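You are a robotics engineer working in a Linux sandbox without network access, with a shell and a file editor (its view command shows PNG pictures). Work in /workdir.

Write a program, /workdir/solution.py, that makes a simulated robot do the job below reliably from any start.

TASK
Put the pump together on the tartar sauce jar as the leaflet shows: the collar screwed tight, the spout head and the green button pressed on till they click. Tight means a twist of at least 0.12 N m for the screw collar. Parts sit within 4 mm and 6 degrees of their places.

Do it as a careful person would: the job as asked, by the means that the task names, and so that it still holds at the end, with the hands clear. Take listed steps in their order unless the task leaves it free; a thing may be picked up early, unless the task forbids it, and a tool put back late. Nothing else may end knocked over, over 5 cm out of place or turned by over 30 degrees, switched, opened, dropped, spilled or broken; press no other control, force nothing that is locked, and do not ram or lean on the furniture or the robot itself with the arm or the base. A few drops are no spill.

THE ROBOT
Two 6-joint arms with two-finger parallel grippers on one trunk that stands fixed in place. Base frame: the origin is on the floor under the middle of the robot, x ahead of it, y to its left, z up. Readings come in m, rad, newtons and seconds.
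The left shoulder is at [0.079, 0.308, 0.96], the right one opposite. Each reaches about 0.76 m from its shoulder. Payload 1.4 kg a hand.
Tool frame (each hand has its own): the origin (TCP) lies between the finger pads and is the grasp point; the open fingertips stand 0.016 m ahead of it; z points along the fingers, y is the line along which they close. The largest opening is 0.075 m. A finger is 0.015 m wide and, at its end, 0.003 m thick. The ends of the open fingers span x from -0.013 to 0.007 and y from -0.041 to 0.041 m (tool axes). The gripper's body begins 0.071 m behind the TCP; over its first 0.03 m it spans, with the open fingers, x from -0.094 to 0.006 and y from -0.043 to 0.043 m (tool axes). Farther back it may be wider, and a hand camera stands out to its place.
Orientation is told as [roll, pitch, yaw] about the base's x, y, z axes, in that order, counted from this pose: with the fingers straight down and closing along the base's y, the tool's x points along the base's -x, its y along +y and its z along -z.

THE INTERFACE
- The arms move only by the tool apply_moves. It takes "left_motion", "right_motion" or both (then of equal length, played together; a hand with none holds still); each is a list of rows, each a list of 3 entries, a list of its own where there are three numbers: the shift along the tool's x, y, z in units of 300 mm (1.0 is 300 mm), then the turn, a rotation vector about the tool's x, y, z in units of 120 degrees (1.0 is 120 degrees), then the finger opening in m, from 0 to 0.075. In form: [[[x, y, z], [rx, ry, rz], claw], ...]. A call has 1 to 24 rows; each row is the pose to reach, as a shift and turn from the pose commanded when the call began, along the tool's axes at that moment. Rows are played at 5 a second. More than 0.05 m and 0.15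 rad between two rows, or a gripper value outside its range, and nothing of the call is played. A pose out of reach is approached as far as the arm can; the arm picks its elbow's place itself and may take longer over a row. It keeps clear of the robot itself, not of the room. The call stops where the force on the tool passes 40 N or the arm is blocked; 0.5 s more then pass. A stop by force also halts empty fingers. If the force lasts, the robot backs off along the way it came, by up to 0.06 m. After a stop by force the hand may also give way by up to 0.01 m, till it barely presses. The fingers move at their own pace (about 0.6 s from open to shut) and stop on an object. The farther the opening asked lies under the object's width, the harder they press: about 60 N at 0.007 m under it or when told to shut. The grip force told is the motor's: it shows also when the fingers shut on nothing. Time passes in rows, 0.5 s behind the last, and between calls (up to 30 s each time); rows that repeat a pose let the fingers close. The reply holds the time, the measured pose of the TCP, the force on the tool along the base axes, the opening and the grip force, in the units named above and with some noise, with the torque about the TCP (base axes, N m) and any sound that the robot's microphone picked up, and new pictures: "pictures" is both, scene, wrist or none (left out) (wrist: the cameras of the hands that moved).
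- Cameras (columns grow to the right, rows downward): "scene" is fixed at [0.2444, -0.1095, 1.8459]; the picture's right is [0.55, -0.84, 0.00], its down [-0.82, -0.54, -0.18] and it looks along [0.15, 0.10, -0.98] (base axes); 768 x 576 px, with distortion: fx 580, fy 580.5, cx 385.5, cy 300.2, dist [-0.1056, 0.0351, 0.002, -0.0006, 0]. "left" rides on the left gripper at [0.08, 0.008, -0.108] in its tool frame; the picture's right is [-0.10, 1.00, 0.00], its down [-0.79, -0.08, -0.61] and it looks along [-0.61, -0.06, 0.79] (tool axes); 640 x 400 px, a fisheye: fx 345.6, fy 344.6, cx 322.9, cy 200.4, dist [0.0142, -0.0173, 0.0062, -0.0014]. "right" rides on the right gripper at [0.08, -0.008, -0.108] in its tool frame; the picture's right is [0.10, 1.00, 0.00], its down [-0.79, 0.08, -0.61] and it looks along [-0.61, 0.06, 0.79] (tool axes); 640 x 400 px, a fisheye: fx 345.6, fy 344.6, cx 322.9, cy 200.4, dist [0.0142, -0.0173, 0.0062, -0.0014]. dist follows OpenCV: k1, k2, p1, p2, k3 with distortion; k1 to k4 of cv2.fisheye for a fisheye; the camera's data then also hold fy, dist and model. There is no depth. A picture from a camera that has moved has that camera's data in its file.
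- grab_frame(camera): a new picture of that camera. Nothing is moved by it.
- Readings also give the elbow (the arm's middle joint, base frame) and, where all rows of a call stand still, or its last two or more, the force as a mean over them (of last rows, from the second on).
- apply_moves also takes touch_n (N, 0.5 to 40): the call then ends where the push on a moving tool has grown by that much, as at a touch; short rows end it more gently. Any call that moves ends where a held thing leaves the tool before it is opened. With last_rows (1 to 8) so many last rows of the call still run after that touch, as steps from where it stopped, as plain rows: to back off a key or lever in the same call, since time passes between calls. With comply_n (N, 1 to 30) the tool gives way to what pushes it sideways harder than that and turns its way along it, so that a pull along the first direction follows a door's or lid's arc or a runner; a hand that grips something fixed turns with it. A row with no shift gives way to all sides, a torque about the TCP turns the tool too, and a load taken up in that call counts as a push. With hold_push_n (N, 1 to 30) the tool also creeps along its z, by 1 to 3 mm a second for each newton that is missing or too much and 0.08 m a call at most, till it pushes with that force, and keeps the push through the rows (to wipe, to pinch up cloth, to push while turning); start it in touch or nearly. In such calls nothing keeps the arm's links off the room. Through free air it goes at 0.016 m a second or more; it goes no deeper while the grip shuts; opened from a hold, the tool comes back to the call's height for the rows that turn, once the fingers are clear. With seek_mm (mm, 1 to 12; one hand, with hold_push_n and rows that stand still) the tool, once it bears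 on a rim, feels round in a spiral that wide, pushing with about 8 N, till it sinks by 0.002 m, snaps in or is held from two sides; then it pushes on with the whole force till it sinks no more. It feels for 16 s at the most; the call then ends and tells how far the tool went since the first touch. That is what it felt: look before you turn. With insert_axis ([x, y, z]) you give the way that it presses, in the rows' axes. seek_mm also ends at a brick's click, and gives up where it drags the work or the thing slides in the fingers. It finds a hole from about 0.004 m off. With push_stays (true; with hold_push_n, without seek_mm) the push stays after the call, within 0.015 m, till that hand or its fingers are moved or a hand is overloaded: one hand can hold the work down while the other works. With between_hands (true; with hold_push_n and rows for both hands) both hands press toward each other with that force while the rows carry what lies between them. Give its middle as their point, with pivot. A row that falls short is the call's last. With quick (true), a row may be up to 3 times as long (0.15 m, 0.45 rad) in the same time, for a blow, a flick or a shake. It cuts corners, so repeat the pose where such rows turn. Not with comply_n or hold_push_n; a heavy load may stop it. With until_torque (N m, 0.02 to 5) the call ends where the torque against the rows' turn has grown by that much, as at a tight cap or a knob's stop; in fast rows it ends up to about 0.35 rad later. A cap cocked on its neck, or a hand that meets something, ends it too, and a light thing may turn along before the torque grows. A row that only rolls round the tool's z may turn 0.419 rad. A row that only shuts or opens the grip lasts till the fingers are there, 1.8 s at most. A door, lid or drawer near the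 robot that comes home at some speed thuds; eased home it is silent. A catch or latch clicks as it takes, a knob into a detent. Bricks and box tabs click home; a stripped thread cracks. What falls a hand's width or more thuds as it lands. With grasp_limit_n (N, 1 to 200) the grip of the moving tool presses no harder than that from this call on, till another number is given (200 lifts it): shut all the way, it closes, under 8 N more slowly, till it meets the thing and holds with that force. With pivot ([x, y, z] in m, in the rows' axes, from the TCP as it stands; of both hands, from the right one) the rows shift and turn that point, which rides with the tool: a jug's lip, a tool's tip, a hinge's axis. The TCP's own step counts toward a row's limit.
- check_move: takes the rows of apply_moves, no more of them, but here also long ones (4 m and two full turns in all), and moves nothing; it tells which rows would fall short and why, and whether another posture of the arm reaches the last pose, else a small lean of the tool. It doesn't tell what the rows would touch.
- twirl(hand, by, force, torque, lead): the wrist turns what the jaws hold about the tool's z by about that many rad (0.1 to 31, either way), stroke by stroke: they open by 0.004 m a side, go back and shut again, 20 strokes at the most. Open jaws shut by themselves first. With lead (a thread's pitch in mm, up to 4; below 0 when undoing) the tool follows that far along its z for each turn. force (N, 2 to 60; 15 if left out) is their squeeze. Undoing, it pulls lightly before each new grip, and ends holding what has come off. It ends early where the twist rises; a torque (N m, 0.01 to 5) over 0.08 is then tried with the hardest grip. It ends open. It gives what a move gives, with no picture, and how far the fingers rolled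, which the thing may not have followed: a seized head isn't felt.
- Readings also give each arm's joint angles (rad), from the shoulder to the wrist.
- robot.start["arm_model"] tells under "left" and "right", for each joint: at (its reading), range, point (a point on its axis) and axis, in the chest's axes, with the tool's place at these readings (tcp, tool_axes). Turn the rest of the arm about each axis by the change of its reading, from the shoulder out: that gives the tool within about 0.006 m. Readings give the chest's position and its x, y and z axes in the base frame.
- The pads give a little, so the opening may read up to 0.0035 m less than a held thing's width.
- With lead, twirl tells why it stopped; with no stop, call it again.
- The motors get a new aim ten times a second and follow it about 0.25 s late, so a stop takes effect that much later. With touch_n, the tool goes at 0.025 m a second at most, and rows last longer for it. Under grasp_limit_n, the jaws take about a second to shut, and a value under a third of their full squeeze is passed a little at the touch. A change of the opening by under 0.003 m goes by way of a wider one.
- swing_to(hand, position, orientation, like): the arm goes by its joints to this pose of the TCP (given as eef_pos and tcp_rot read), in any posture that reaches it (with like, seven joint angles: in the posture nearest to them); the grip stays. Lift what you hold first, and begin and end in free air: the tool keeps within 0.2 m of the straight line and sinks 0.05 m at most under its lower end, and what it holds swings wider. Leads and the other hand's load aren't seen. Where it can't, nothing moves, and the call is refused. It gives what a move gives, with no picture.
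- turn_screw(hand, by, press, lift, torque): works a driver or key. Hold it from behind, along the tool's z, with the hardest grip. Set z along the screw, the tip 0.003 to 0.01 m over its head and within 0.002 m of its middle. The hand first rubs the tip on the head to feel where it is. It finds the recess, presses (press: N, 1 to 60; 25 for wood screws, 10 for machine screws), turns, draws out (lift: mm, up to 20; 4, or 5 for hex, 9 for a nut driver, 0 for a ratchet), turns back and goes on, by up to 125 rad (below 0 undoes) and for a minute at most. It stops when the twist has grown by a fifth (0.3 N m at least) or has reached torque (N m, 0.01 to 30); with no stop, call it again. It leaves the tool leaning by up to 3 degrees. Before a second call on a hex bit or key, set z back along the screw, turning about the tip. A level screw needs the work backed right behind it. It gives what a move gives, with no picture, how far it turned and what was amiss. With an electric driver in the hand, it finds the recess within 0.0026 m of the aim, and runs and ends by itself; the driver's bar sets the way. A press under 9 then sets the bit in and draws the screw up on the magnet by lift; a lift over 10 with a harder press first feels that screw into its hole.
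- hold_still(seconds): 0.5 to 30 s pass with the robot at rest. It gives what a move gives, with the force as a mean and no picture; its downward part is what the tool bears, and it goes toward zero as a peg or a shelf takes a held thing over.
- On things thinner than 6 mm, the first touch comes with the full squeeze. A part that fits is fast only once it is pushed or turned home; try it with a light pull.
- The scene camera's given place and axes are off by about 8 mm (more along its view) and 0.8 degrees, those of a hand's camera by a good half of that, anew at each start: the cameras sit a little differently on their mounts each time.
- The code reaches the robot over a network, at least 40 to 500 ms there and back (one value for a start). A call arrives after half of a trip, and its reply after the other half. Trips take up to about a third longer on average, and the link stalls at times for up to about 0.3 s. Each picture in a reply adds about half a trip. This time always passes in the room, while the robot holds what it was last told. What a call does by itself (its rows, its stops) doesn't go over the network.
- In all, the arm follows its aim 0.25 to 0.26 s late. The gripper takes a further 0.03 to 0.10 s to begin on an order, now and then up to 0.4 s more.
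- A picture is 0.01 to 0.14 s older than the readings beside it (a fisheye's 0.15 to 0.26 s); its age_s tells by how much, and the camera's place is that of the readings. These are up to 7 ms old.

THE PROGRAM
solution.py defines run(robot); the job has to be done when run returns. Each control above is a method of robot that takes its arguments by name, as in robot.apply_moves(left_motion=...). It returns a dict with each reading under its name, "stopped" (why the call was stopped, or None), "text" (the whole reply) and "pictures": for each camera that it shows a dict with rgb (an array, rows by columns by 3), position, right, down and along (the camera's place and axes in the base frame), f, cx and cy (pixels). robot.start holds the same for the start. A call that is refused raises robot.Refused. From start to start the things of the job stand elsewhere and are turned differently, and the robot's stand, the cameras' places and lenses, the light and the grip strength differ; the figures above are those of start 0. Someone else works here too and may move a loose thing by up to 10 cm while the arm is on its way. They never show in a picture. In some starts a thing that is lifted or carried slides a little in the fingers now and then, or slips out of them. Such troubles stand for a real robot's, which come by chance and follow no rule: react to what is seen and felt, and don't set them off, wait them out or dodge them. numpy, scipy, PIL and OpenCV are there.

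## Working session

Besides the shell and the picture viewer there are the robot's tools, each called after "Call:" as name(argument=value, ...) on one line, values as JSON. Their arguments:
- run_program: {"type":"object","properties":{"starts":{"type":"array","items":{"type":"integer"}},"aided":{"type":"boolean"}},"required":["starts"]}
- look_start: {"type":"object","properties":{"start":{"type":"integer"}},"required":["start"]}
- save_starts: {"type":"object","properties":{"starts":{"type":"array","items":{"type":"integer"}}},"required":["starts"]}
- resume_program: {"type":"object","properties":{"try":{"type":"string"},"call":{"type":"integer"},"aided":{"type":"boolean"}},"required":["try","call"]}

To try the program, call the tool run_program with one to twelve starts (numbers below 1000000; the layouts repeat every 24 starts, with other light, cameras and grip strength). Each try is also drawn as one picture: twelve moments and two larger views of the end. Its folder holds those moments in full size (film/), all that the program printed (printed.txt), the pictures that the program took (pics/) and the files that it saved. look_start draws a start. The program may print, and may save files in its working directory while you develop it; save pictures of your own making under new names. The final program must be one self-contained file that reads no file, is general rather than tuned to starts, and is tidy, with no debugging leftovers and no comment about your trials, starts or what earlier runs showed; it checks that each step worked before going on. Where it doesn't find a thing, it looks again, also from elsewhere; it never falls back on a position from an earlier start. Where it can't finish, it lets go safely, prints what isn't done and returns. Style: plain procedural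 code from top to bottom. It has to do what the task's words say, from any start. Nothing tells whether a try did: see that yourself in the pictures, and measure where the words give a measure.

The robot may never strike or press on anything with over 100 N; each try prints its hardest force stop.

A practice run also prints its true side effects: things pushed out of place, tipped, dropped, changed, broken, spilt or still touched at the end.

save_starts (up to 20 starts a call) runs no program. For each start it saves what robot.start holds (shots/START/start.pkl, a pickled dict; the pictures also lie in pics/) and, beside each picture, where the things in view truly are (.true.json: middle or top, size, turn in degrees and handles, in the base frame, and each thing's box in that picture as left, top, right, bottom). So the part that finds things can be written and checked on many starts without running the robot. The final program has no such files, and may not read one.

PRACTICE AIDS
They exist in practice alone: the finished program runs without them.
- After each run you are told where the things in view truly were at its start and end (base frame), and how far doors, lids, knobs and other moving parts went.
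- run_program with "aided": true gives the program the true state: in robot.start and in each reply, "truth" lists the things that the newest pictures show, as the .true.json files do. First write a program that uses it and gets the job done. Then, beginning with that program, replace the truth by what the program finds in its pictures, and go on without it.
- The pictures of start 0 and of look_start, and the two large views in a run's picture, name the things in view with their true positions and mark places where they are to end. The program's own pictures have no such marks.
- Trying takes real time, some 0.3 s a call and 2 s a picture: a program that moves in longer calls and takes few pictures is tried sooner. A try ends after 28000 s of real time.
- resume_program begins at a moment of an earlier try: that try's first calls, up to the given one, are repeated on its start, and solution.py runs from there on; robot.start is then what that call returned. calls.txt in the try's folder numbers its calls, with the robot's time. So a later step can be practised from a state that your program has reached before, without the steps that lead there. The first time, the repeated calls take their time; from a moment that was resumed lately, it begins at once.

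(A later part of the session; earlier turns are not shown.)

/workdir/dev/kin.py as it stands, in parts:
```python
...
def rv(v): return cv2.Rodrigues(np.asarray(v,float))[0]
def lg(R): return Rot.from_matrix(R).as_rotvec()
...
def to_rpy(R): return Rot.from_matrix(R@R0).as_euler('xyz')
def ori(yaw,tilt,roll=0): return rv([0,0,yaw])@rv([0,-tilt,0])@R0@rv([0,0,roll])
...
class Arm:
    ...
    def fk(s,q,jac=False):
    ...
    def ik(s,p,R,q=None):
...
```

```bash
cd /workdir; ls -la --time-style=full-iso runs/*/printed.txt; cut -c1-130 runs/004*/printed.txt
```

```text
-rw-r--r-- 1 agent agent 4726 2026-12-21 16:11:54.660163918 +0000 runs/003_start1/printed.txt
-rw-r--r-- 1 agent agent 8446 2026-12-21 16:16:18.036172995 +0000 runs/004_start1/printed.txt
-rw-r--r-- 1 agent agent 8415 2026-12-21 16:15:58.928172337 +0000 runs/004_start3/printed.txt
-rw-r--r-- 1 agent agent 8484 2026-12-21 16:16:05.100172549 +0000 runs/004_start8/printed.txt
[-0.08724904  0.06272504  1.80747999  0.87137605  1.57585447  0.01173472] 1.6758373647189562e-06
 2.6 cmd [0 0 0 0 0 0] got [ 1 16 -9 12  7 11] fk-read mm [-0.  -0.2 -0.2] [3.4, 1.4, 0.2] 
 3.7 cmd [0 0 0 0 0 0] got [ 1 16 -9 12  7  9] fk-read mm [ 0.1 -0.1 -0.2] [3.0, -0.1, 1.5] 
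 6.6 cmd [0 0 0 0 0 0] got [ 1 16 -8 12  7  9] fk-read mm [-0.  -0.1 -0.4] [2.5, 0.8, 1.0] 
 12.4 cmd [0 0 0 0 0 0] got [ 1 14 -6 12  7  9] fk-read mm [ 0.1 -0.  -0.1] [2.3, 0.9, 0.7] 
 18.1 cmd [0 0 0 0 0 0] got [ 1 14 -6 12  7  9] fk-read mm [ 0.3 -0.  -0. ] [2.4, 0.4, 1.3] 
 19.2 cmd [0 0 0 0 0 0] got [ 1 14 -6 12  7  9] fk-read mm [ 0.4 -0.  -0. ] [1.8, 0.4, -0.8] 
joint 0
 20.5 cmd [4 0 0 0 0 0] got [ 3 14 -6 12  7  9] fk-read mm [ 0.1 -0.2  0.1] [2.4, 0.3, 0.4] 
 21.8 cmd [8 0 0 0 0 0] got [ 3 14 -6 12  7  9] fk-read mm [0.1 0.1 0.1] [1.5, 0.6, -0.1] 
 23.1 cmd [16  0  0  0  0  0] got [10 14 -4 12  7  9] fk-read mm [-0.3 -0.3 -0.4] [2.7, 0.9, 1.1] 
 24.4 cmd [24  0  0  0  0  0] got [21 12 -4 12  9  9] fk-read mm [-0.1 -0.  -0.2] [1.9, 1.8, 0.4] 
 25.7 cmd [40  0  0  0  0  0] got [36 12 -4 12  7  9] fk-read mm [-0.1 -0.   0. ] [1.7, 0.1, 0.3] 
 27.0 cmd [40  0  0  0  0  0] got [36 12 -4 12  7  9] fk-read mm [-0.1  0.1  0. ] [0.7, 0.9, 0.5] 
 28.3 cmd [32  0  0  0  0  0] got [35 12 -4 12  7  9] fk-read mm [-0.  -0.1  0. ] [1.3, 0.2, 0.4] 
 29.6 cmd [24  0  0  0  0  0] got [31 12 -4 12  7  7] fk-read mm [-0.  -0.2 -0.1] [1.9, -1.0, -0.1] 
 30.9 cmd [16  0  0  0  0  0] got [24 12 -4  9  7  5] fk-read mm [-0.2  0.2 -0. ] [2.1, -0.8, 1.0] 
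 32.1 cmd [8 0 0 0 0 0] got [14 12 -4  9  7  5] fk-read mm [-0.1 -0.1 -0. ] [1.5, -1.2, 0.0] 
 33.5 cmd [0 0 0 0 0 0] got [10 12 -4  9  9  7] fk-read mm [-0.2  0.3 -0.1] [3.1, -1.0, 0.9] 
 34.8 cmd [-8  0  0  0  0  0] got [ 1 12 -4  7  7  5] fk-read mm [-0.1  0.1  0.3] [1.2, -0.2, 0.5] 
 36.1 cmd [0 0 0 0 0 0] got [ 3 12 -4  7  7  5] fk-read mm [ 0.1 -0.3  0.2] [1.4, -0.5, 0.1] 
joint 1
 37.4 cmd [0 4 0 0 0 0] got [ 1 12 -2  7  7  5] fk-read mm [-0.5  0.3 -0.3] [1.5, -0.5, 1.1] 
 38.7 cmd [0 8 0 0 0 0] got [ 1 12 -2  7  7  5] fk-read mm [-0.5  0.3 -0.3] [2.9, 0.4, 0.8] 
 39.9 cmd [ 0 16  0  0  0  0] got [ 1 12 -2  7  4  5] fk-read mm [-0.3  0.4 -0.1] [0.9, -0.4, -0.1] 
 41.2 cmd [ 0 24  0  0  0  0] got [ 1 12 -2  7  4  5] fk-read mm [-0.3  0.4  0.1] [-1.4, -0.4, 0.6] 
 42.5 cmd [ 0 40  0  0  0  0] got [ 3 16 -2  7  4  5] fk-read mm [-0.2  0.3 -0.3] [-0.8, 0.0, 1.2] 
 43.8 cmd [ 0 40  0  0  0  0] got [ 3 16 -2  7  4  5] fk-read mm [-0.1  0.3 -0.2] [-1.1, -0.1, 0.9] 
 45.0 cmd [ 0 32  0  0  0  0] got [ 3 16 -2  7  4  5] fk-read mm [-0.1  0.4  0.1] [-1.8, 0.0, 0.9] 
 46.3 cmd [ 0 24  0  0  0  0] got [ 1 16 -2  7  4  5] fk-read mm [-0.1  0.7 -0. ] [-1.6, 0.7, -0.9] 
 47.6 cmd [ 0 16  0  0  0  0] got [ 3 16 -2  7  4  5] fk-read mm [-0.2  0.2 -0.2] [0.0, -0.5, -0.6] 
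 48.9 cmd [0 8 0 0 0 0] got [ 1 16 -2  7  4  5] fk-read mm [-0.2  0.8 -0.4] [2.3, -0.1, 0.5] 
 50.3 cmd [0 0 0 0 0 0] got [ 3 14 -2  7  4  5] fk-read mm [ 0.  -0.1 -0.2] [2.4, -0.4, 1.2] 
 51.5 cmd [ 0 -8  0  0  0  0] got [ 3 14 -2  7  4  5] fk-read mm [ 0.  -0.1 -0.3] [0.6, 0.4, -0.4] 
 52.9 cmd [0 0 0 0 0 0] got [ 3 14 -2  7  4  5] fk-read mm [ 0.  -0.1 -0.2] [3.5, 0.5, 0.2] 
joint 2
 54.1 cmd [0 0 4 0 0 0] got [ 3 14 -2  7  4  5] fk-read mm [ 0.  -0.1 -0.2] [3.2, 0.3, 0.4] 
 55.4 cmd [0 0 8 0 0 0] got [ 3 14 -1  7  4  5] fk-read mm [-0.1 -0.  -0.4] [2.3, -0.5, 0.3] 
 56.7 cmd [ 0  0 16  0  0  0] got [ 3 14 10  5  4  5] fk-read mm [-0.1 -0.2 -0.4] [1.8, -0.4, 1.4] 
 58.0 cmd [ 0  0 24  0  0  0] got [ 3 14 19  5  4  5] fk-read mm [-0.  -0.3 -0.6] [3.1, 0.7, 1.3] 
 59.3 cmd [ 0  0 40  0  0  0] got [ 3 12 34  5  4  5] fk-read mm [-0.  0. -0.] [3.1, 0.5, 0.9] 
 60.6 cmd [ 0  0 40  0  0  0] got [ 3 12 34  5  4  5] fk-read mm [ 0.1  0.  -0. ] [2.8, -0.4, 0.9] 
 61.9 cmd [ 0  0 32  0  0  0] got [ 3 12 34  5  4  5] fk-read mm [-0.   0.1 -0. ] [0.4, -0.3, 0.2] 
 63.2 cmd [ 0  0 24  0  0  0] got [ 3 12 34  5  4  5] fk-read mm [-0.2 -0.2 -0.1] [1.4, 1.0, 0.5] 
 64.5 cmd [ 0  0 16  0  0  0] got [ 1 12 33  5  4  5] fk-read mm [ 0.   0.2 -0. ] [-0.5, -0.4, -1.7] 
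 65.8 cmd [0 0 8 0 0 0] got [ 1 12 26  5  4  5] fk-read mm [-0.   0.3 -0.1] [0.2, -0.2, -2.8] 
 67.1 cmd [0 0 0 0 0 0] got [ 1 12 15  5  4  5] fk-read mm [-0.1  0.   0.2] [0.9, -0.8, -1.5] 
 68.5 cmd [ 0  0 -8  0  0  0] got [ 1 12 12  5  4  5] fk-read mm [-0.2 -0.  -0.1] [0.4, -1.3, -0.4] 
 69.7 cmd [0 0 0 0 0 0] got [ 0 12 12  5  2  4] fk-read mm [-0.2  0.1 -0.4] [1.0, -0.6, -1.3] 
joint 3
 71.0 cmd [ 0  0  0 10  0  0] got [ 1 12 12  5  2  4] fk-read mm [-0.2 -0.2 -0.5] [1.5, -0.5, -1.2] 
 72.3 cmd [ 0  0  0 20  0  0] got [ 1 10 12  5  2  5] fk-read mm [-0.2 -0.   0.1] [0.8, 0.1, -0.9] 
 73.6 cmd [ 0  0  0 40  0  0] got [ 3 10 12 24  4  5] fk-read mm [-0.3 -0.1 -0.1] [1.0, 0.7, -0.4] 
 74.8 cmd [ 0  0  0 60  0  0] got [ 1 10 12 45  4  5] fk-read mm [-0.7  0.5  0. ] [0.7, 0.4, -0.3] 
 76.2 cmd [  0   0   0 100   0   0] got [ 0 10 12 84  2  4] fk-read mm [-0.4 -0.  -0.1] [2.3, 1.1, -0.7] 
 77.5 cmd [  0   0   0 100   0   0] got [ 0 10 12 84  2  4] fk-read mm [-0.2 -0.  -0.2] [1.7, -0.7, -1.3] 
 78.7 cmd [ 0  0  0 80  0  0] got [ 1 10 12 84  4  4] fk-read mm [-0.3  0.4 -0.2] [0.6, -0.6, -0.9] 
 80.0 cmd [ 0  0  0 60  0  0] got [ 1 10 10 80  4  5] fk-read mm [0.1 0.4 0.1] [-0.5, -0.3, -1.3] 
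 81.3 cmd [ 0  0  0 40  0  0] got [ 3 10 10 54  4  5] fk-read mm [-0.2 -0.   0.1] [1.6, -0.6, -0.7] 
 82.6 cmd [ 0  0  0 20  0  0] got [ 1 10 10 33  2  5] fk-read mm [-0.  -0.1  0.1] [0.6, -0.4, -0.2] 
 83.9 cmd [0 0 0 0 0 0] got [ 1 10 10 17  4  5] fk-read mm [0.2 0.3 0.1] [1.4, -0.3, -1.0] 
 85.3 cmd [  0   0   0 -20   0   0] got [ 0 10 10 -4  2  5] fk-read mm [ 0.1  0.  -0.2] [-0.3, 0.9, 0.0] 
 86.6 cmd [0 0 0 0 0 0] got [ 1  9 10 -7  2  4] fk-read mm [ 0.1 -0.   0.1] [1.5, 0.4, -0.4] 
joint 4
 87.8 cmd [ 0  0  0  0 10  0] got [ 1  9 10 -5  4  5] fk-read mm [-0.4 -0.1 -0.1] [1.2, 0.0, -0.3] 
 89.1 cmd [ 0  0  0  0 20  0] got [ 1  9 10 -5  7  4] fk-read mm [-0.3 -0.1 -0.2] [1.4, 0.0, -1.3] 
 90.4 cmd [ 0  0  0  0 40  0] got [ 1  9 10 -7 26  5] fk-read mm [ 0.1 -0.1 -0.2] [1.1, 0.2, -1.4] 
 91.7 cmd [ 0  0  0  0 60  0] got [ 1  9 10 -7 49  4] fk-read mm [-0.1 -0.  -0.1] [1.7, 0.1, -1.2] 
 93.1 cmd [  0   0   0   0 100   0] got [ 0  9 10 -7 86  4] fk-read mm [-0.1  0.2 -0.2] [-0.5, -0.7, 0.0] 
 94.5 cmd [  0   0   0   0 100   0] got [ 1  9 10 -7 89  4] fk-read mm [-0.1  0.3 -0.4] [1.3, 0.9, -0.5] 
 95.7 cmd [ 0  0  0  0 80  0] got [ 3  9 10 -7 87  4] fk-read mm [-0.1 -0.1 -0.4] [0.9, 0.4, -0.7] 
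 97.1 cmd [ 0  0  0  0 60  0] got [ 1  9 10 -7 70  5] fk-read mm [-0.2  0.2 -0.6] [0.4, 0.2, -0.4] 
 98.4 cmd [ 0  0  0  0 40  0] got [ 1  9  8 -5 52  5] fk-read mm [-0.   0.3  0. ] [0.2, 0.2, 0.5] 
 99.7 cmd [ 0  0  0  0 20  0] got [ 3  9  8 -5 31  4] fk-read mm [-0.1 -0.4 -0.2] [-0.4, 0.3, -0.4] 
 100.9 cmd [0 0 0 0 0 0] got [ 1  9  8 -5 11  5] fk-read mm [-0.1  0.2 -0.3] [0.9, 0.3, -0.8] 
 102.2 cmd [  0   0   0   0 -20   0] got [ 1  9  8 -5 -7  5] fk-read mm [ 0.1  0.2 -0.5] [0.7, 0.3, 0.4] 
 103.5 cmd [0 0 0 0 0 0] got [ 0  9  8 -5 -7  4] fk-read mm [-0.1 -0.1 -0.2] [-0.6, -0.1, -0.2] 
joint 5
 104.8 cmd [ 0  0  0  0  0 10] got [ 1  9  8 -5 -5  5] fk-read mm [-0.1  0.1 -0.3] [1.3, -0.1, -1.2] 
 106.1 cmd [ 0  0  0  0  0 20] got [ 0  9  8 -5 -5  7] fk-read mm [-0.3 -0.2 -0.4] [1.2, -0.2, -0.4] 
 107.4 cmd [ 0  0  0  0  0 40] got [ 0  7  8 -5 -5 26] fk-read mm [-0.2  0.   0.2] [0.7, 0.1, 0.4] 
 108.7 cmd [ 0  0  0  0  0 60] got [ 1  7  8 -5 -5 47] fk-read mm [-0.3 -0.2  0.2] [0.7, 0.1, 0.0] 
 110.0 cmd [  0   0   0   0   0 100] got [ 0  7  8 -5 -5 89] fk-read mm [-0.3  0.1 -0.1] [-0.1, -0.8, -0.4] 
 111.2 cmd [  0   0   0   0   0 100] got [ 0  7  8 -5 -5 91] fk-read mm [-0.3 -0.  -0.2] [-0.1, -0.2, -0.5] 
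 112.6 cmd [ 0  0  0  0  0 80] got [ 0  7  8 -5 -7 89] fk-read mm [-0.3 -0.4 -0.2] [0.2, -0.4, -0.9] 
 113.8 cmd [ 0  0  0  0  0 60] got [ 0  7  8 -5 -5 70] fk-read mm [-0.3  0.1 -0.4] [1.1, 0.5, -0.3] 
 115.1 cmd [ 0  0  0  0  0 40] got [ 0  7  8 -5 -5 49] fk-read mm [-0.2  0.  -0.5] [1.9, 0.1, -0.5] 
 116.4 cmd [ 0  0  0  0  0 20] got [ 0  7  8 -5 -5 28] fk-read mm [-0.3  0.  -0.3] [1.3, -0.3, 0.4] 
 117.7 cmd [0 0 0 0 0 0] got [ 0  7  6 -5 -5 12] fk-read mm [ 0.1 -0.   0.3] [1.2, 0.4, -0.7] 
 119.0 cmd [  0   0   0   0   0 -20] got [ 0  7  6 -5 -5 -9] fk-read mm [0.1 0.1 0.3] [0.5, -0.1, -0.9] 
 120.3 cmd [0 0 0 0 0 0] got [ 0  7  6 -5 -5 -9] fk-read mm [0.1 0.1 0.2] [-0.1, -0.4, -0.8] 
[-0.08677541  0.0628584   1.80728057  0.87145115  1.57608262  0.01228359] 1.6746164378365567e-06
 2.0 cmd [0 0 0 0 0 0] got [ 3  2 -8 14 -3 -7] fk-read mm [-0.5  0.3 -0.4] [0.5, 0.0, 0.4] 
 2.8 cmd [0 0 0 0 0 0] got [ 3  2 -8 14 -3 -7] fk-read mm [-0.5  0.2 -0.4] [0.8, 0.9, 0.8] 
 5.4 cmd [0 0 0 0 0 0] got [ 3  2 -8 14 -2 -7] fk-read mm [-0.4  0.3 -0.3] [0.4, 0.0, 1.0] 
 10.8 cmd [0 0 0 0 0 0] got [ 3  2 -8 12 -2 -5] fk-read mm [0.2 0.2 0.1] [0.8, 0.1, 0.2] 
 16.1 cmd [0 0 0 0 0 0] got [ 3  2 -6 12 -2 -5] fk-read mm [ 0.   0.1 -0.3] [1.0, -0.2, 1.2] 
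 16.9 cmd [0 0 0 0 0 0] got [ 3  2 -6 12 -2 -5] fk-read mm [ 0.   0.1 -0.3] [0.0, 0.0, 0.4] 
joint 0
 17.9 cmd [4 0 0 0 0 0] got [ 5  2 -6 12 -2 -3] fk-read mm [ 0.2 -0.1 -0.2] [0.5, 0.5, 0.4] 
 18.9 cmd [8 0 0 0 0 0] got [ 7  2 -6 10 -3 -3] fk-read mm [0.1 0.1 0. ] [1.3, 0.7, 1.0] 
 19.8 cmd [16  0  0  0  0  0] got [10  2 -6  7 -3 -3] fk-read mm [ 0.2  0.  -0. ] [1.5, 0.8, 0.7] 
 20.8 cmd [24  0  0  0  0  0] got [19  2 -4  7 -3 -3] fk-read mm [-0.1  0.  -0.5] [0.7, 1.0, 0.4] 
 21.8 cmd [40  0  0  0  0  0] got [33  2 -4  7 -3 -3] fk-read mm [-0.2  0.2 -0.5] [-1.3, 0.4, -0.4] 
 22.8 cmd [40  0  0  0  0  0] got [33  2 -4  7 -3 -3] fk-read mm [-0.2  0.3 -0.5] [0.2, 0.9, 0.2] 
 23.7 cmd [32  0  0  0  0  0] got [33  2 -4  7 -3 -2] fk-read mm [-0.2 -0.2 -0.5] [-0.7, 0.1, 0.6] 
 24.7 cmd [24  0  0  0  0  0] got [28  2 -6  7 -3 -3] fk-read mm [ 0.4 -0.  -0.1] [-0.5, 0.1, 0.0] 
 25.7 cmd [16  0  0  0  0  0] got [22  2 -6  7 -3 -3] fk-read mm [0.  0.4 0.1] [0.1, 0.0, 0.6] 
 26.6 cmd [8 0 0 0 0 0] got [15  2 -6  7 -3 -3] fk-read mm [ 0.2 -0.2  0.2] [-0.3, -0.1, -0.2] 
 27.6 cmd [0 0 0 0 0 0] got [ 5  2 -6  7 -3 -3] fk-read mm [0.1 0.1 0.1] [0.3, -0.3, 0.4] 
 28.6 cmd [-8  0  0  0  0  0] got [-2  2 -6  7 -2 -3] fk-read mm [ 0.2 -0.1 -0. ] [0.8, 0.1, -0.2] 
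 29.6 cmd [0 0 0 0 0 0] got [-2  2 -6  7 -3 -3] fk-read mm [0.1 0.3 0.3] [-0.2, 0.4, -0.4] 
joint 1
 30.5 cmd [0 4 0 0 0 0] got [ 0  2 -4  7 -3 -3] fk-read mm [-0.2 -0.2 -0.3] [2.1, 0.7, 1.1] 
 31.5 cmd [0 8 0 0 0 0] got [ 0  2 -4  7 -3 -3] fk-read mm [-0.  -0.   0.1] [1.9, -1.2, 1.8] 
 32.5 cmd [ 0 16  0  0  0  0] got [ 0  2 -4  5 -3 -3] fk-read mm [0.3 0.1 0.3] [0.8, 0.3, 1.7] 
 33.5 cmd [ 0 24  0  0  0  0] got [ 0  7 -2  5 -2 -3] fk-read mm [-0.1  0.2 -0.7] [-0.5, 0.2, 1.4] 
 34.4 cmd [ 0 40  0  0  0  0] got [ 1 17 -1  3 -2 -3] fk-read mm [-0.1 -0.1 -0.3] [0.1, 0.2, 1.2] 
 35.4 cmd [ 0 40  0  0  0  0] got [ 1 17 -1  3 -2 -3] fk-read mm [-0.1 -0.1 -0.2] [0.8, -0.8, 2.2] 
 36.4 cmd [ 0 32  0  0  0  0] got [ 1 17 -1  3 -2 -2] fk-read mm [-0.1 -0.  -0.1] [-0.6, -0.6, 0.0] 
 37.4 cmd [ 0 24  0  0  0  0] got [ 1 17 -2  3 -2 -3] fk-read mm [ 0.1 -0.1  0. ] [-0.9, -0.4, -0.7] 
 38.3 cmd [ 0 16  0  0  0  0] got [ 1 17 -2  3 -2 -2] fk-read mm [ 0.1 -0.1 -0.1] [-0.2, 0.7, -0.2] 
 39.3 cmd [0 8 0 0 0 0] got [ 0 17 -2  3 -3 -3] fk-read mm [ 0.1  0.  -0.3] [1.5, -0.1, 0.0] 
 40.3 cmd [0 0 0 0 0 0] got [ 0 16 -2  3 -3 -3] fk-read mm [ 0.1 -0.2 -0.1] [2.0, 0.3, 0.2] 
 41.2 cmd [ 0 -8  0  0  0  0] got [ 0  9 -2  3 -3 -3] fk-read mm [0.2 0.  0.2] [2.8, 0.4, 1.5] 
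 42.2 cmd [0 0 0 0 0 0] got [ 0 10 -2  3 -3 -3] fk-read mm [ 0.2  0.  -0. ] [0.8, 0.3, 0.3] 
joint 2
 43.2 cmd [0 0 4 0 0 0] got [ 0 10 -2  3 -3 -3] fk-read mm [ 0.2 -0.1 -0. ] [1.0, -0.5, 0.2] 
 44.2 cmd [0 0 8 0 0 0] got [ 0 10 -2  3 -3 -3] fk-read mm [ 0.3 -0.1  0.1] [0.2, 0.2, 0.5] 
 45.1 cmd [ 0  0 16  0  0  0] got [ 0  9 10  3 -3 -3] fk-read mm [ 0.2 -0.4 -0.1] [2.2, 0.7, 0.5] 
 46.1 cmd [ 0  0 24  0  0  0] got [-2  9 12  3 -3 -3] fk-read mm [0.  0.3 0.2] [2.1, 1.1, 1.2] 
 47.1 cmd [ 0  0 40  0  0  0] got [-2  9 29  3 -2 -3] fk-read mm [-0.   0.4  0.2] [1.7, 1.0, 1.1] 
 48.1 cmd [ 0  0 40  0  0  0] got [-2  9 29  3 -2 -3] fk-read mm [0.1 0.4 0.2] [2.8, 0.1, 1.1] 
 49.0 cmd [ 0  0 32  0  0  0] got [ 0  9 29  3 -2 -3] fk-read mm [ 0.  -0.1  0.2] [1.0, 0.4, -0.1] 
 50.0 cmd [ 0  0 24  0  0  0] got [ 0  9 29  3 -3 -3] fk-read mm [ 0.  -0.2  0.1] [0.7, 0.4, -0.3] 
 51.0 cmd [ 0  0 16  0  0  0] got [ 0  9 29  3 -3 -3] fk-read mm [-0.2  0.  -0. ] [-0.9, 0.2, -0.4] 
 52.0 cmd [0 0 8 0 0 0] got [ 0  9 20  3 -3 -3] fk-read mm [ 0.   0.  -0.1] [0.2, 0.0, -1.4] 
 52.9 cmd [0 0 0 0 0 0] got [ 0  9 12  3 -3 -3] fk-read mm [-0.1  0.  -0.2] [-1.0, -0.9, -1.7] 
 53.9 cmd [ 0  0 -8  0  0  0] got [ 0  9  8  3 -3 -3] fk-read mm [-0.1  0.2 -0.2] [-0.3, 0.3, -0.4] 
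 54.9 cmd [0 0 0 0 0 0] got [ 0  9  8  3 -3 -3] fk-read mm [-0.1  0.1 -0.1] [-1.3, 0.5, -1.6] 
joint 3
 55.9 cmd [ 0  0  0 10  0  0] got [ 0  9  8  3 -3 -3] fk-read mm [-0.1  0.1 -0.2] [0.0, 0.1, -1.2] 
 56.8 cmd [ 0  0  0 20  0  0] got [ 0  9  8 12 -3 -3] fk-read mm [-0.5 -0.3 -0.2] [-0.1, -0.9, -1.0] 
 57.8 cmd [ 0  0  0 40  0  0] got [ 0  9  8 26 -2 -3] fk-read mm [-0.1 -0.1 -0.3] [0.9, -0.1, -0.4] 
 58.8 cmd [ 0  0  0 60  0  0] got [ 0  9  8 52 -2 -3] fk-read mm [-0.2 -0.5 -0.4] [0.4, 0.5, -0.8] 
 59.8 cmd [  0   0   0 100   0   0] got [ 0  9  8 91 -2 -3] fk-read mm [-0.4 -0.2 -0.5] [0.5, -0.6, -1.4] 
 60.7 cmd [  0   0   0 100   0   0] got [ 0  9  6 92 -2 -3] fk-read mm [ 0.4 -0.2  0. ] [0.8, 0.4, -0.8] 
 61.7 cmd [ 0  0  0 80  0  0] got [ 0  9  6 92 -2 -3] fk-read mm [ 0.3 -0.1  0. ] [0.4, 1.0, -0.3] 
 62.7 cmd [ 0  0  0 60  0  0] got [-2  9  6 78 -3 -3] fk-read mm [-0.1  0.1 -0.3] [0.8, -0.3, -0.5] 
 63.8 cmd [ 0  0  0 40  0  0] got [-2  9  6 54 -3 -3] fk-read mm [-0.  -0.1 -0.3] [1.3, 0.5, 0.4] 
 64.7 cmd [ 0  0  0 20  0  0] got [-2  9  6 40 -3 -3] fk-read mm [ 0.   0.2 -0.1] [-0.2, 0.0, 0.7] 
 65.7 cmd [0 0 0 0 0 0] got [-2  9  6 17 -3 -3] fk-read mm [ 0.3  0.  -0.5] [0.6, -1.1, -1.7] 
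 66.7 cmd [  0   0   0 -20   0   0] got [ 0  9  6  0 -2 -3] fk-read mm [-0.3  0.2 -0.4] [0.1, 0.0, 0.4] 
 67.6 cmd [0 0 0 0 0 0] got [ 0  7  6 -2 -3 -3] fk-read mm [ 0.  -0.2  0.1] [1.8, 0.2, 0.7] 
joint 4
 68.6 cmd [ 0  0  0  0 10  0] got [ 1  7  6 -2 -2 -3] fk-read mm [ 0.  -0.1  0.2] [1.4, -0.2, -0.5] 
 69.6 cmd [ 0  0  0  0 20  0] got [ 1  7  6 -2  5 -3] fk-read mm [ 0.  -0.3  0.4] [0.2, 0.6, -0.4] 
 70.6 cmd [ 0  0  0  0 40  0] got [ 0  7  6 -2 23 -3] fk-read mm [0.  0.  0.1] [1.9, 0.0, 0.0] 
 71.5 cmd [ 0  0  0  0 60  0] got [ 3  7  6 -2 51 -3] fk-read mm [-0.1  0.1  0.1] [0.0, 0.9, 0.5] 
 72.5 cmd [  0   0   0   0 100   0] got [ 1  7  6 -4 87 -3] fk-read mm [ 0.4  0.3 -0.1] [0.2, 0.1, -0.6] 
 73.5 cmd [  0   0   0   0 100   0] got [ 1  7  6 -4 87 -3] fk-read mm [ 0.4  0.1 -0.1] [1.1, 0.8, -0.8] 
 74.5 cmd [ 0  0  0  0 80  0] got [ 0  7  6 -2 86 -3] fk-read mm [-0.   0.  -0.2] [0.1, 0.5, -1.3] 
 75.4 cmd [ 0  0  0  0 60  0] got [-2  7  6 -2 68 -3] fk-read mm [-0.2  0.1 -0. ] [0.1, -0.2, -0.4] 
 76.4 cmd [ 0  0  0  0 40  0] got [ 1  7  6 -2 51 -3] fk-read mm [-0.2 -0.2 -0.1] [-1.4, -0.4, -0.6] 
 77.4 cmd [ 0  0  0  0 20  0] got [ 1  7  5 -2 35 -3] fk-read mm [0.1 0.2 0. ] [-0.9, 0.3, -1.8] 
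 78.4 cmd [0 0 0 0 0 0] got [ 1  7  5 -2 14 -3] fk-read mm [ 0.1 -0.2  0. ] [1.9, -0.2, 0.8] 
 79.3 cmd [  0   0   0   0 -20   0] got [ 0  7  5 -2 -7 -3] fk-read mm [ 0.1 -0.1  0. ] [1.4, -1.0, 0.8] 
 80.3 cmd [0 0 0 0 0 0] got [-2  7  5 -2 -5 -3] fk-read mm [ 0.   0.1 -0.1] [0.4, -0.2, -0.7] 
joint 5
 81.3 cmd [ 0  0  0  0  0 10] got [ 0  7  5 -2 -3 -2] fk-read mm [ 0.1 -0.3 -0.2] [-0.3, 0.9, -0.6] 
 82.2 cmd [ 0  0  0  0  0 20] got [ 0  7  5 -2 -3  9] fk-read mm [ 0.  -0.4 -0.2] [-0.4, 0.0, -0.8] 
 83.2 cmd [ 0  0  0  0  0 40] got [-2  7  5 -2 -3 26] fk-read mm [0.  0.1 0. ] [-0.5, -0.3, -0.4] 
 84.2 cmd [ 0  0  0  0  0 60] got [ 0  7  5 -2 -3 46] fk-read mm [ 0.1 -0.3 -0.2] [0.2, -1.1, -1.1] 
 85.2 cmd [  0   0   0   0   0 100] got [ 0  7  5 -2 -3 89] fk-read mm [-0.1  0.1 -0.3] [0.4, 0.2, -0.8] 
 86.1 cmd [  0   0   0   0   0 100] got [ 0  7  5 -2 -3 91] fk-read mm [-0.1 -0.2 -0.3] [0.7, 0.1, -0.9] 
 87.1 cmd [ 0  0  0  0  0 80] got [ 1  7  5 -2 -3 89] fk-read mm [-0.1  0.2 -0.4] [0.2, 0.0, -0.4] 
 88.1 cmd [ 0  0  0  0  0 60] got [ 0  7  5 -2 -3 68] fk-read mm [-0.   0.2 -0.5] [0.3, 1.2, -1.6] 
 89.0 cmd [ 0  0  0  0  0 40] got [ 0  7  5 -2 -3 47] fk-read mm [ 0.  -0.  -0.7] [1.3, 0.9, 0.7] 
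 90.0 cmd [ 0  0  0  0  0 20] got [ 0  7  5 -2 -3 28] fk-read mm [-0.3  0.  -0.5] [1.1, -0.5, 0.2] 
 91.0 cmd [0 0 0 0 0 0] got [ 0  7  5 -2 -3  7] fk-read mm [-0.3  0.2 -0.5] [-0.1, -0.1, -0.7] 
 92.0 cmd [  0   0   0   0   0 -20] got [  0   7   5  -2  -3 -12] fk-read mm [-0.2 -0.3 -0.7] [0.9, -0.6, 0.4] 
 93.0 cmd [0 0 0 0 0 0] got [  0   7   5  -2  -3 -12] fk-read mm [-0.2 -0.1 -0.6] [-0.1, 0.1, -0.3] 
[-0.08762764  0.0619916   1.80810212  0.87136375  1.57564212  0.01154677] 1.6834310835807093e-06
 1.9 cmd [0 0 0 0 0 0] got [  2  22 -16  16  -2 -14] fk-read mm [ 0.3  0.1 -0.3] [2.9, 1.1, 0.7] 
 2.8 cmd [0 0 0 0 0 0] got [  2  22 -16  16  -2 -14] fk-read mm [ 0.3  0.1 -0.3] [2.7, -0.4, 1.7] 
 5.4 cmd [0 0 0 0 0 0] got [  2  20 -14  16  -2 -14] fk-read mm [-0.1  0.1 -0.2] [2.9, 0.5, 0.2] 
 10.8 cmd [0 0 0 0 0 0] got [  2  20 -12  16  -2 -14] fk-read mm [-0.3  0.  -0.7] [2.8, 0.0, 0.0] 
 16.3 cmd [0 0 0 0 0 0] got [  2  18 -12  16  -2 -12] fk-read mm [0.  0.1 0.4] [2.5, 0.5, 0.2] 
 17.1 cmd [0 0 0 0 0 0] got [  2  18 -12  16  -2 -12] fk-read mm [0.1 0.1 0.4] [2.2, 0.1, 0.7] 
joint 0
 18.2 cmd [4 0 0 0 0 0] got [  4  18 -10  14   0 -10] fk-read mm [0.2 0.1 0.1] [2.2, 0.6, 1.3] 
 19.2 cmd [8 0 0 0 0 0] got [  8  18 -10  14   0  -5] fk-read mm [ 0.2 -0.3 -0. ] [3.5, 0.7, 1.3] 
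 20.4 cmd [16  0  0  0  0  0] got [ 11  18 -10  14   0  -5] fk-read mm [ 0.1  0.2 -0. ] [2.7, 0.6, 0.8] 
 21.4 cmd [24  0  0  0  0  0] got [ 18  18 -10  14  -2  -5] fk-read mm [ 0.1 -0.  -0.2] [2.9, 0.2, 0.7] 
 22.4 cmd [40  0  0  0  0  0] got [ 34  18 -10  14  -2  -3] fk-read mm [-0.1 -0.3 -0. ] [1.4, 0.6, 1.1] 
 23.5 cmd [40  0  0  0  0  0] got [ 34  18 -10  14  -2  -3] fk-read mm [-0.1 -0.2  0.1] [2.4, -0.3, 1.4] 
 24.5 cmd [32  0  0  0  0  0] got [ 32  18 -10  14  -2  -5] fk-read mm [-0.  -0.2  0.2] [2.2, 0.4, 0.7] 
 25.6 cmd [24  0  0  0  0  0] got [27 18 -9 12 -2 -5] fk-read mm [ 0.1 -0.2 -0.2] [2.4, -0.1, 0.3] 
 26.6 cmd [16  0  0  0  0  0] got [25 18 -9 12 -2 -5] fk-read mm [ 0.2 -0.2 -0.3] [2.9, -0.7, 0.6] 
 27.7 cmd [8 0 0 0 0 0] got [15 18 -9 12 -2 -5] fk-read mm [ 0.1 -0.9 -0.2] [3.0, 0.2, 0.9] 
 28.7 cmd [0 0 0 0 0 0] got [ 8 17 -9 10 -2 -5] fk-read mm [ 0.6 -0.7  0.2] [3.3, -0.2, 1.2] 
 29.8 cmd [-8  0  0  0  0  0] got [ 1 17 -9 10 -2 -7] fk-read mm [ 0.5 -0.3  0.1] [2.5, 0.0, 1.1] 
 30.8 cmd [0 0 0 0 0 0] got [ 4 17 -9 10  0 -5] fk-read mm [ 0.2 -0.3  0.1] [2.9, 0.3, 0.2] 
joint 1
 31.8 cmd [0 4 0 0 0 0] got [ 2 17 -7  7  0 -5] fk-read mm [-0.4  0.4 -0.4] [2.3, 0.4, 0.9] 
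 32.9 cmd [0 8 0 0 0 0] got [ 2 17 -7  5 -2 -5] fk-read mm [ 0.3 -0.1  0. ] [2.6, 0.8, 1.4] 
 33.9 cmd [ 0 16  0  0  0  0] got [ 4 18 -5  5  0 -5] fk-read mm [ 0.  -0.1 -0.6] [-0.2, -0.5, -0.3] 
 35.0 cmd [ 0 24  0  0  0  0] got [ 1 18 -5  5 -2 -5] fk-read mm [-0.1 -0.1  0. ] [-0.5, 0.0, 0.7] 
 36.0 cmd [ 0 40  0  0  0  0] got [ 4 20 -3  3  0 -5] fk-read mm [ 0.2  0.1 -0. ] [-0.7, 0.2, 1.2] 
 37.0 cmd [ 0 40  0  0  0  0] got [ 4 20 -3  3  0 -5] fk-read mm [0.2 0.1 0.1] [0.5, 0.0, 1.4] 
 38.1 cmd [ 0 32  0  0  0  0] got [ 2 22 -3  3  0 -5] fk-read mm [ 0.2  0.3 -0.6] [-0.6, 0.3, -0.3] 
 39.1 cmd [ 0 24  0  0  0  0] got [ 1 20 -3  5 -2 -5] fk-read mm [-0.3 -0.4 -0.4] [-0.3, -0.6, -0.3] 
 40.2 cmd [ 0 16  0  0  0  0] got [ 2 20 -5  5  0 -5] fk-read mm [ 0.1  0.  -0. ] [-0.3, 0.4, 0.5] 
 41.2 cmd [0 8 0 0 0 0] got [ 2 20 -5  5 -2 -5] fk-read mm [ 0.2 -0.4 -0.3] [1.3, 1.2, 0.5] 
 42.2 cmd [0 0 0 0 0 0] got [ 2 20 -5  5  0 -5] fk-read mm [ 0.2  0.  -0.6] [2.5, 0.4, -0.2] 
 43.3 cmd [ 0 -8  0  0  0  0] got [ 2 10 -7  7  0 -5] fk-read mm [0.1 0.3 0.3] [2.2, 0.4, 0.9] 
 44.4 cmd [0 0 0 0 0 0] got [ 1 11 -5  5 -2 -5] fk-read mm [ 0.2  0.1 -0.2] [2.1, -0.5, 1.1] 
joint 2
 45.5 cmd [0 0 4 0 0 0] got [ 2 10 -5  5 -2 -5] fk-read mm [ 0.4 -0.   0.3] [2.9, 1.1, 1.8] 
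 46.5 cmd [0 0 8 0 0 0] got [ 2 10 -2  5  0 -5] fk-read mm [0.2 0.3 0.3] [1.1, 0.7, -0.1] 
 47.5 cmd [ 0  0 16  0  0  0] got [ 2 10  9  5  0 -5] fk-read mm [-0.2  0.1 -0.3] [1.8, 0.8, 0.2] 
 48.6 cmd [ 0  0 24  0  0  0] got [ 2 10  9  5  0 -5] fk-read mm [-0.1  0.3 -0.1] [2.3, -0.5, -0.1] 
 49.6 cmd [ 0  0 40  0  0  0] got [ 1 10 30  3 -2 -5] fk-read mm [ 0.3 -0.3 -0.3] [1.7, 0.8, 0.8] 
 50.7 cmd [ 0  0 40  0  0  0] got [ 1 10 30  3 -2 -5] fk-read mm [ 0.4 -0.3 -0.3] [2.5, 0.4, 0.0] 
 51.7 cmd [ 0  0 32  0  0  0] got [ 1 10 30  5  0 -5] fk-read mm [-0.2 -0.1 -0.4] [1.4, -0.4, 0.0] 
 52.7 cmd [ 0  0 24  0  0  0] got [ 2 10 30  3 -2 -5] fk-read mm [ 0.2 -0.5 -0.5] [1.1, -0.2, 0.0] 
 53.8 cmd [ 0  0 16  0  0  0] got [ 4 10 28  3  0 -3] fk-read mm [ 0.7 -0.   0. ] [-0.4, 0.8, -0.9] 
 54.8 cmd [0 0 8 0 0 0] got [ 1 10 23  3 -2 -5] fk-read mm [ 0.2 -0.2 -0.4] [-2.2, -0.4, -1.4] 
 55.9 cmd [0 0 0 0 0 0] got [ 2 10 21  3 -2 -5] fk-read mm [ 0.5 -0.1 -0.3] [-1.0, 0.1, -0.7] 
 56.9 cmd [ 0  0 -8  0  0  0] got [ 2 10  5  3 -2 -5] fk-read mm [ 0.6 -0.3  0.1] [-0.1, 0.9, -0.9] 
 57.9 cmd [0 0 0 0 0 0] got [ 2 10  5  3  0 -5] fk-read mm [0.5 0.3 0.1] [0.2, 0.0, -0.9] 
joint 3
 59.0 cmd [ 0  0  0 10  0  0] got [ 2 10  5  3 -2 -5] fk-read mm [ 0.7 -0.3 -0. ] [0.8, -0.1, -0.4] 
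 60.0 cmd [ 0  0  0 20  0  0] got [ 2 10  5 10  0 -3] fk-read mm [ 0.5  0.2 -0.1] [0.4, 0.2, -0.7] 
 61.0 cmd [ 0  0  0 40  0  0] got [ 1 10  5 28 -2 -3] fk-read mm [ 0.5 -0.5 -0.2] [1.1, 0.0, -1.0] 
 62.1 cmd [ 0  0  0 60  0  0] got [ 1 10  5 52 -2 -5] fk-read mm [ 0.1 -0.2 -0.2] [0.6, -0.1, -1.1] 
 63.1 cmd [  0   0   0 100   0   0] got [ 1 10  5 89 -2 -5] fk-read mm [ 0.2 -0.3 -0.4] [1.0, 0.3, -1.1] 
 64.2 cmd [  0   0   0 100   0   0] got [ 1 10  5 91 -2 -5] fk-read mm [-0.  -0.4 -0.6] [0.5, 0.5, -1.2] 
 65.2 cmd [ 0  0  0 80  0  0] got [ 1 10  5 89 -2 -5] fk-read mm [ 0.4 -0.2 -0.5] [-0.5, 0.9, -0.3] 
 66.2 cmd [ 0  0  0 60  0  0] got [ 1 10  5 80 -2 -3] fk-read mm [ 0.2 -0.1 -0.3] [-0.5, 0.2, -0.9] 
 67.3 cmd [ 0  0  0 40  0  0] got [ 2 10  5 54  0 -5] fk-read mm [ 0.   0.2 -0.5] [0.3, -0.2, -1.1] 
 68.3 cmd [ 0  0  0 20  0  0] got [ 2  8  5 35  0 -3] fk-read mm [0.1 0.  0.1] [-0.2, -0.5, 0.2] 
 69.4 cmd [0 0 0 0 0 0] got [ 2  8  5 19  0 -3] fk-read mm [ 0.  -0.4 -0.2] [-0.1, 0.4, -0.4] 
 70.4 cmd [  0   0   0 -20   0   0] got [ 1  8  5 -2  0 -5] fk-read mm [ 0.2  0.2 -0.1] [0.1, -0.3, -0.5] 
 71.4 cmd [0 0 0 0 0 0] got [ 1  8  4  0 -2 -5] fk-read mm [-0.  -0.4 -0.1] [0.5, 0.8, -1.7] 
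joint 4
 72.5 cmd [ 0  0  0  0 10  0] got [-1  8  4  0  0 -5] fk-read mm [-0.2  0.1 -0.2] [-0.7, 0.4, -2.0] 
 73.5 cmd [ 0  0  0  0 20  0] got [ 1  8  4 -2  4 -5] fk-read mm [ 0.5 -0.5 -0. ] [0.0, 0.2, -0.4] 
 74.5 cmd [ 0  0  0  0 40  0] got [ 1  8  4  0 23 -5] fk-read mm [-0.2 -0.2 -0.2] [0.7, 0.6, -0.3] 
 75.6 cmd [ 0  0  0  0 60  0] got [ 1  8  4  0 42 -5] fk-read mm [-0.1 -0.6 -0.2] [-0.2, 0.8, -0.1] 
 76.6 cmd [  0   0   0   0 100   0] got [ 2  8  4 -2 89 -3] fk-read mm [ 0.2 -0.2 -0.1] [0.7, 0.1, -0.7] 
 77.7 cmd [  0   0   0   0 100   0] got [ 2  8  4 -2 89 -3] fk-read mm [ 0.2 -0.3 -0.1] [0.9, -0.6, -1.2] 
 78.7 cmd [ 0  0  0  0 80  0] got [ 2  8  4 -2 87 -5] fk-read mm [ 0.2  0.  -0.2] [1.2, 0.8, 0.2] 
 79.7 cmd [ 0  0  0  0 60  0] got [ 4  8  4 -2 77 -3] fk-read mm [ 0.2 -0.1 -0.2] [0.1, 0.2, -1.2] 
 80.8 cmd [ 0  0  0  0 40  0] got [ 2  8  4 -2 52 -5] fk-read mm [ 0.2 -0.2 -0.4] [0.6, 1.1, -0.3] 
 81.8 cmd [ 0  0  0  0 20  0] got [ 1  8  4 -2 28 -5] fk-read mm [ 0.5 -0.5 -0.4] [1.0, 0.2, -0.2] 
 82.9 cmd [0 0 0 0 0 0] got [ 2  8  4 -2 14 -5] fk-read mm [ 0.4 -0.3 -0.2] [0.4, 0.1, -0.3] 
 83.9 cmd [  0   0   0   0 -20   0] got [ 2  8  4  0 -9 -3] fk-read mm [-0.2 -0.2 -0.6] [1.6, -0.1, 0.2] 
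 84.9 cmd [0 0 0 0 0 0] got [ 1  8  4 -2 -7 -3] fk-read mm [ 0.  -0.1 -0.4] [0.0, 0.5, -0.8] 
joint 5
 86.0 cmd [ 0  0  0  0  0 10] got [ 2  8  4 -2 -5  2] fk-read mm [ 0.3  0.3 -0.3] [-0.6, 0.0, -1.4] 
 87.0 cmd [ 0  0  0  0  0 20] got [ 1  8  4  0 -7  7] fk-read mm [-0.2 -0.  -0.5] [0.2, 0.5, -1.2] 
 88.1 cmd [ 0  0  0  0  0 40] got [ 2  8  4  0 -5 32] fk-read mm [-0.5  0.1 -0.6] [1.2, 0.3, 0.4] 
 89.1 cmd [ 0  0  0  0  0 60] got [ 1  8  4 -2 -5 44] fk-read mm [ 0.1  0.  -0.5] [1.2, -1.1, 0.0] 
 90.2 cmd [  0   0   0   0   0 100] got [ 1  8  4 -2 -5 87] fk-read mm [ 0.3  0.1 -0.5] [0.1, 0.1, -0.4] 
 91.2 cmd [  0   0   0   0   0 100] got [ 1  8  4 -2 -5 89] fk-read mm [ 0.3  0.1 -0.5] [-0.1, 0.4, -0.1] 
 92.2 cmd [ 0  0  0  0  0 80] got [ 1  8  4 -2 -7 87] fk-read mm [ 0.3 -0.4 -0.7] [0.7, 0.3, -0.4] 
 93.3 cmd [ 0  0  0  0  0 60] got [ 2  6  4  0 -5 74] fk-read mm [-0.3 -0.1 -0.3] [1.8, 0.4, -0.2] 
 94.3 cmd [ 0  0  0  0  0 40] got [ 1  6  4  0 -7 53] fk-read mm [-0.3 -0.2 -0.4] [2.9, -0.1, 0.2] 
 95.3 cmd [ 0  0  0  0  0 20] got [ 1  6  4  0 -7 32] fk-read mm [-0.6 -0.4 -0.5] [1.6, 0.5, 0.3] 
 96.4 cmd [0 0 0 0 0 0] got [ 1  6  4  0 -7 11] fk-read mm [-0.4 -0.2 -0.5] [2.6, -0.8, 0.0] 
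 97.4 cmd [  0   0   0   0   0 -20] got [ 1  6  4  0 -7 -9] fk-read mm [-0.4 -0.5 -0.4] [1.4, 0.1, 0.3] 
 98.5 cmd [0 0 0 0 0 0] got [ 2  6  4 -2 -5 -9] fk-read mm [ 0.   0.  -0.1] [0.1, 0.5, 0.1] 
```

```bash
cd /workdir && cat > dev/explore3.py <<'EOF'
import time,pickle,os
def run(robot):
    st=robot.start; log=[]
    H=['left','right']; A={h:Arm(st,h) for h in H}; cmd={};qc={}
    for h in H:
        s=1 if h=='left' else -1
        p=np.array([0.33,0.36*s,1.0]);R=ori(0,0.2)
        robot.swing_to(hand=h,position=list(map(float,p)),orientation=list(map(float,to_rpy(R))))
        cmd[h]=(p,R); qc[h]=A[h].ik(p,R)[0]
    def go(tq,w=0.075,pic='wrist'):
        n=max(int(np.ceil(max(np.abs(tq[h]-qc[h]).max()/0.07,0))) for h in H)+2
        P={h:[qc[h]+(tq[h]-qc[h])*t for t in np.r_[np.linspace(0,1,n+1)[1:],1,1]] for h in H}
        for k in range(0,n+2,24):
            kw={}
            for h in H:
                rows=[]
                for q in P[h][k:k+24]:
                    a,b=A[h].fk(q); rows.append([list(map(float,cmd[h][1].T@(a-cmd[h][0])/.3)),list(map(float,lg(cmd[h][1].T@b)/np.radians(120))),w])
                kw[h+'_motion']=rows; cmd[h]=(a,b); qc[h]=q
            if k+24>=n+2: kw['pictures']=pic
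            r=robot.apply_moves(**kw)
            if r['stopped']: print(r['stopped'])
        r['qc']=dict(qc); log.append(r)
    rng=np.random.default_rng(1)
    for i in range(26):
        tq={}
        for h in H:
            s=1 if h=='left' else -1
            while 1:
                p=np.array([rng.uniform(.25,.55),s*rng.uniform(.14,.42),rng.uniform(.95,1.03)])
                az=np.arctan2(p[1]-.3*s,p[0]-.06)
                R=rv([0,0,az])@rv([rng.uniform(-.25,.25),0,0])@rv([0,0,-s*rng.uniform(-.2,.9)])@ori(0,rng.uniform(-.25,.45))
                q,e=A[h].ik(p,R)
                if e<1e-4 and q[2]>.4 and q[3]<1.45: break
            tq[h]=q
        go(tq,[0.075,0.075,0.0,0.03][i%4])
    pickle.dump((st,log),open('log.pkl','wb'))
EOF
cat dev/kin.py dev/explore3.py > solution.py
```

```text
(no output)
```

Call:
run_program(starts=[1,25,12], aided=true)

```text
start 1: the program ran to its end; ended at 113 s after 28 calls; force stops 0; side effects: none; picture: runs/005_start1/film.png
truly, at the start (base frame, m): steel sauce jar middle [0.619, -0.034, 0.802], turned 178.0 degrees; square jar lid middle [0.554, 0.259, 0.765], turned 32.0 degrees; pump barrel middle [0.346, 0.106, 0.807], turned 129.0 degrees; valve ball middle [0.311, -0.202, 0.747], turned -91.0 degrees; pump spring middle [0.348, -0.116, 0.775], turned 145.0 degrees; pump plunger middle [0.575, -0.21, 0.8], turned -90.0 degrees; portion ring middle [0.329, -0.015, 0.745], turned 140.0 degrees; portion ring middle [0.332, -0.258, 0.745], turned -150.0 degrees; screw collar middle [0.429, -0.332, 0.763], turned 10.0 degrees; spout head middle [0.439, -0.451, 0.758], turned 13.0 degrees; push button middle [0.51, -0.14, 0.748], turned 172.0 degrees; grey spout board middle [0.495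, -0.275, 0.75], turned -90.0 degrees; grey pump board middle [0.525, 0.225, 0.755], turned -95.0 degrees
truly, at the end (base frame, m): steel sauce jar middle [0.619, -0.034, 0.802], turned 178.0 degrees; square jar lid middle [0.554, 0.259, 0.765], turned 32.0 degrees; pump barrel middle [0.346, 0.106, 0.807], turned 129.0 degrees; valve ball middle [0.311, -0.202, 0.747], turned -91.0 degrees; pump spring middle [0.348, -0.116, 0.775], turned 145.0 degrees; pump plunger middle [0.575, -0.21, 0.8], turned -90.0 degrees; portion ring middle [0.329, -0.015, 0.745], turned 140.0 degrees; portion ring middle [0.332, -0.258, 0.745], turned -150.0 degrees; screw collar middle [0.429, -0.332, 0.763], turned 10.0 degrees; spout head middle [0.439, -0.451, 0.758], turned 13.0 degrees; push button middle [0.51, -0.14, 0.748], turned 172.0 degrees; grey pump board middle [0.525, 0.225, 0.755], turned -95.0 degrees; grey spout board middle [0.495, -0.275, 0.75], turned -90.0 degrees

start 25: the program ran to its end; ended at 98 s after 28 calls; force stops 0; side effects: none; picture: runs/005_start25/film.png
truly, at the start (base frame, m): steel sauce jar middle [0.619, -0.034, 0.802], turned 178.0 degrees; square jar lid middle [0.554, 0.259, 0.765], turned 32.0 degrees; pump barrel middle [0.346, 0.106, 0.807], turned 129.0 degrees; valve ball middle [0.311, -0.202, 0.747], turned -91.0 degrees; pump spring middle [0.348, -0.116, 0.775], turned 145.0 degrees; pump plunger middle [0.575, -0.21, 0.8], turned -90.0 degrees; portion ring middle [0.329, -0.015, 0.745], turned 140.0 degrees; portion ring middle [0.332, -0.258, 0.745], turned -150.0 degrees; screw collar middle [0.429, -0.332, 0.763], turned 10.0 degrees; spout head middle [0.439, -0.451, 0.758], turned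 13.0 degrees; push button middle [0.51, -0.14, 0.748], turned 172.0 degrees; grey spout board middle [0.495, -0.275, 0.75], turned -90.0 degrees; grey pump board middle [0.525, 0.225, 0.755], turned -95.0 degrees
truly, at the end (base frame, m): steel sauce jar middle [0.619, -0.034, 0.802], turned 178.0 degrees; square jar lid middle [0.554, 0.259, 0.765], turned 32.0 degrees; pump barrel middle [0.346, 0.106, 0.807], turned 129.0 degrees; valve ball middle [0.311, -0.202, 0.747], turned -91.0 degrees; pump spring middle [0.348, -0.116, 0.775], turned 145.0 degrees; pump plunger middle [0.575, -0.21, 0.8], turned -90.0 degrees; portion ring middle [0.329, -0.015, 0.745], turned 140.0 degrees; portion ring middle [0.332, -0.258, 0.745], turned -150.0 degrees; screw collar middle [0.429, -0.332, 0.763], turned 10.0 degrees; spout head middle [0.439, -0.451, 0.758], turned 13.0 degrees; push button middle [0.51, -0.14, 0.748], turned 172.0 degrees; grey pump board middle [0.525, 0.225, 0.755], turned -95.0 degrees; grey spout board middle [0.495, -0.275, 0.75], turned -90.0 degrees

start 12: the program ran to its end; ended at 98 s after 28 calls; force stops 0; side effects: none; picture: runs/005_start12/film.png
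truly, at the start (base frame, m): steel sauce jar middle [0.554, 0.055, 0.802], turned 46.0 degrees; square jar lid middle [0.509, 0.248, 0.765], turned 26.0 degrees; pump barrel middle [0.43, 0.381, 0.815], turned -132.0 degrees; valve ball middle [0.367, 0.053, 0.747], turned -177.0 degrees; pump spring middle [0.345, 0.423, 0.775], turned 16.0 degrees; pump plunger middle [0.525, -0.11, 0.801], turned -90.0 degrees; portion ring middle [0.436, 0.137, 0.745], turned 95.0 degrees; portion ring middle [0.274, 0.061, 0.745], turned 145.0 degrees; screw collar middle [0.591, -0.272, 0.76], turned -58.0 degrees; spout head middle [0.44, -0.191, 0.766], turned -90.0 degrees; push button middle [0.368, -0.02, 0.748], turned -169.0 degrees; grey pump board middle [0.439, 0.28, 0.755], turned -89.0 degrees; grey spout board middle [0.445, -0.175, 0.75], turned -90.0 degrees
truly, at the end (base frame, m): steel sauce jar middle [0.554, 0.055, 0.802], turned 46.0 degrees; square jar lid middle [0.509, 0.248, 0.765], turned 26.0 degrees; pump barrel middle [0.43, 0.381, 0.815], turned -132.0 degrees; valve ball middle [0.367, 0.053, 0.747], turned -177.0 degrees; pump spring middle [0.345, 0.423, 0.775], turned 16.0 degrees; pump plunger middle [0.525, -0.11, 0.801], turned -90.0 degrees; portion ring middle [0.436, 0.137, 0.745], turned 95.0 degrees; portion ring middle [0.274, 0.061, 0.745], turned 145.0 degrees; screw collar middle [0.591, -0.272, 0.76], turned -58.0 degrees; spout head middle [0.44, -0.191, 0.766], turned -90.0 degrees; push button middle [0.368, -0.02, 0.748], turned -169.0 degrees; grey pump board middle [0.439, 0.28, 0.755], turned -89.0 degrees; grey spout board middle [0.445, -0.175, 0.75], turned -90.0 degrees
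```

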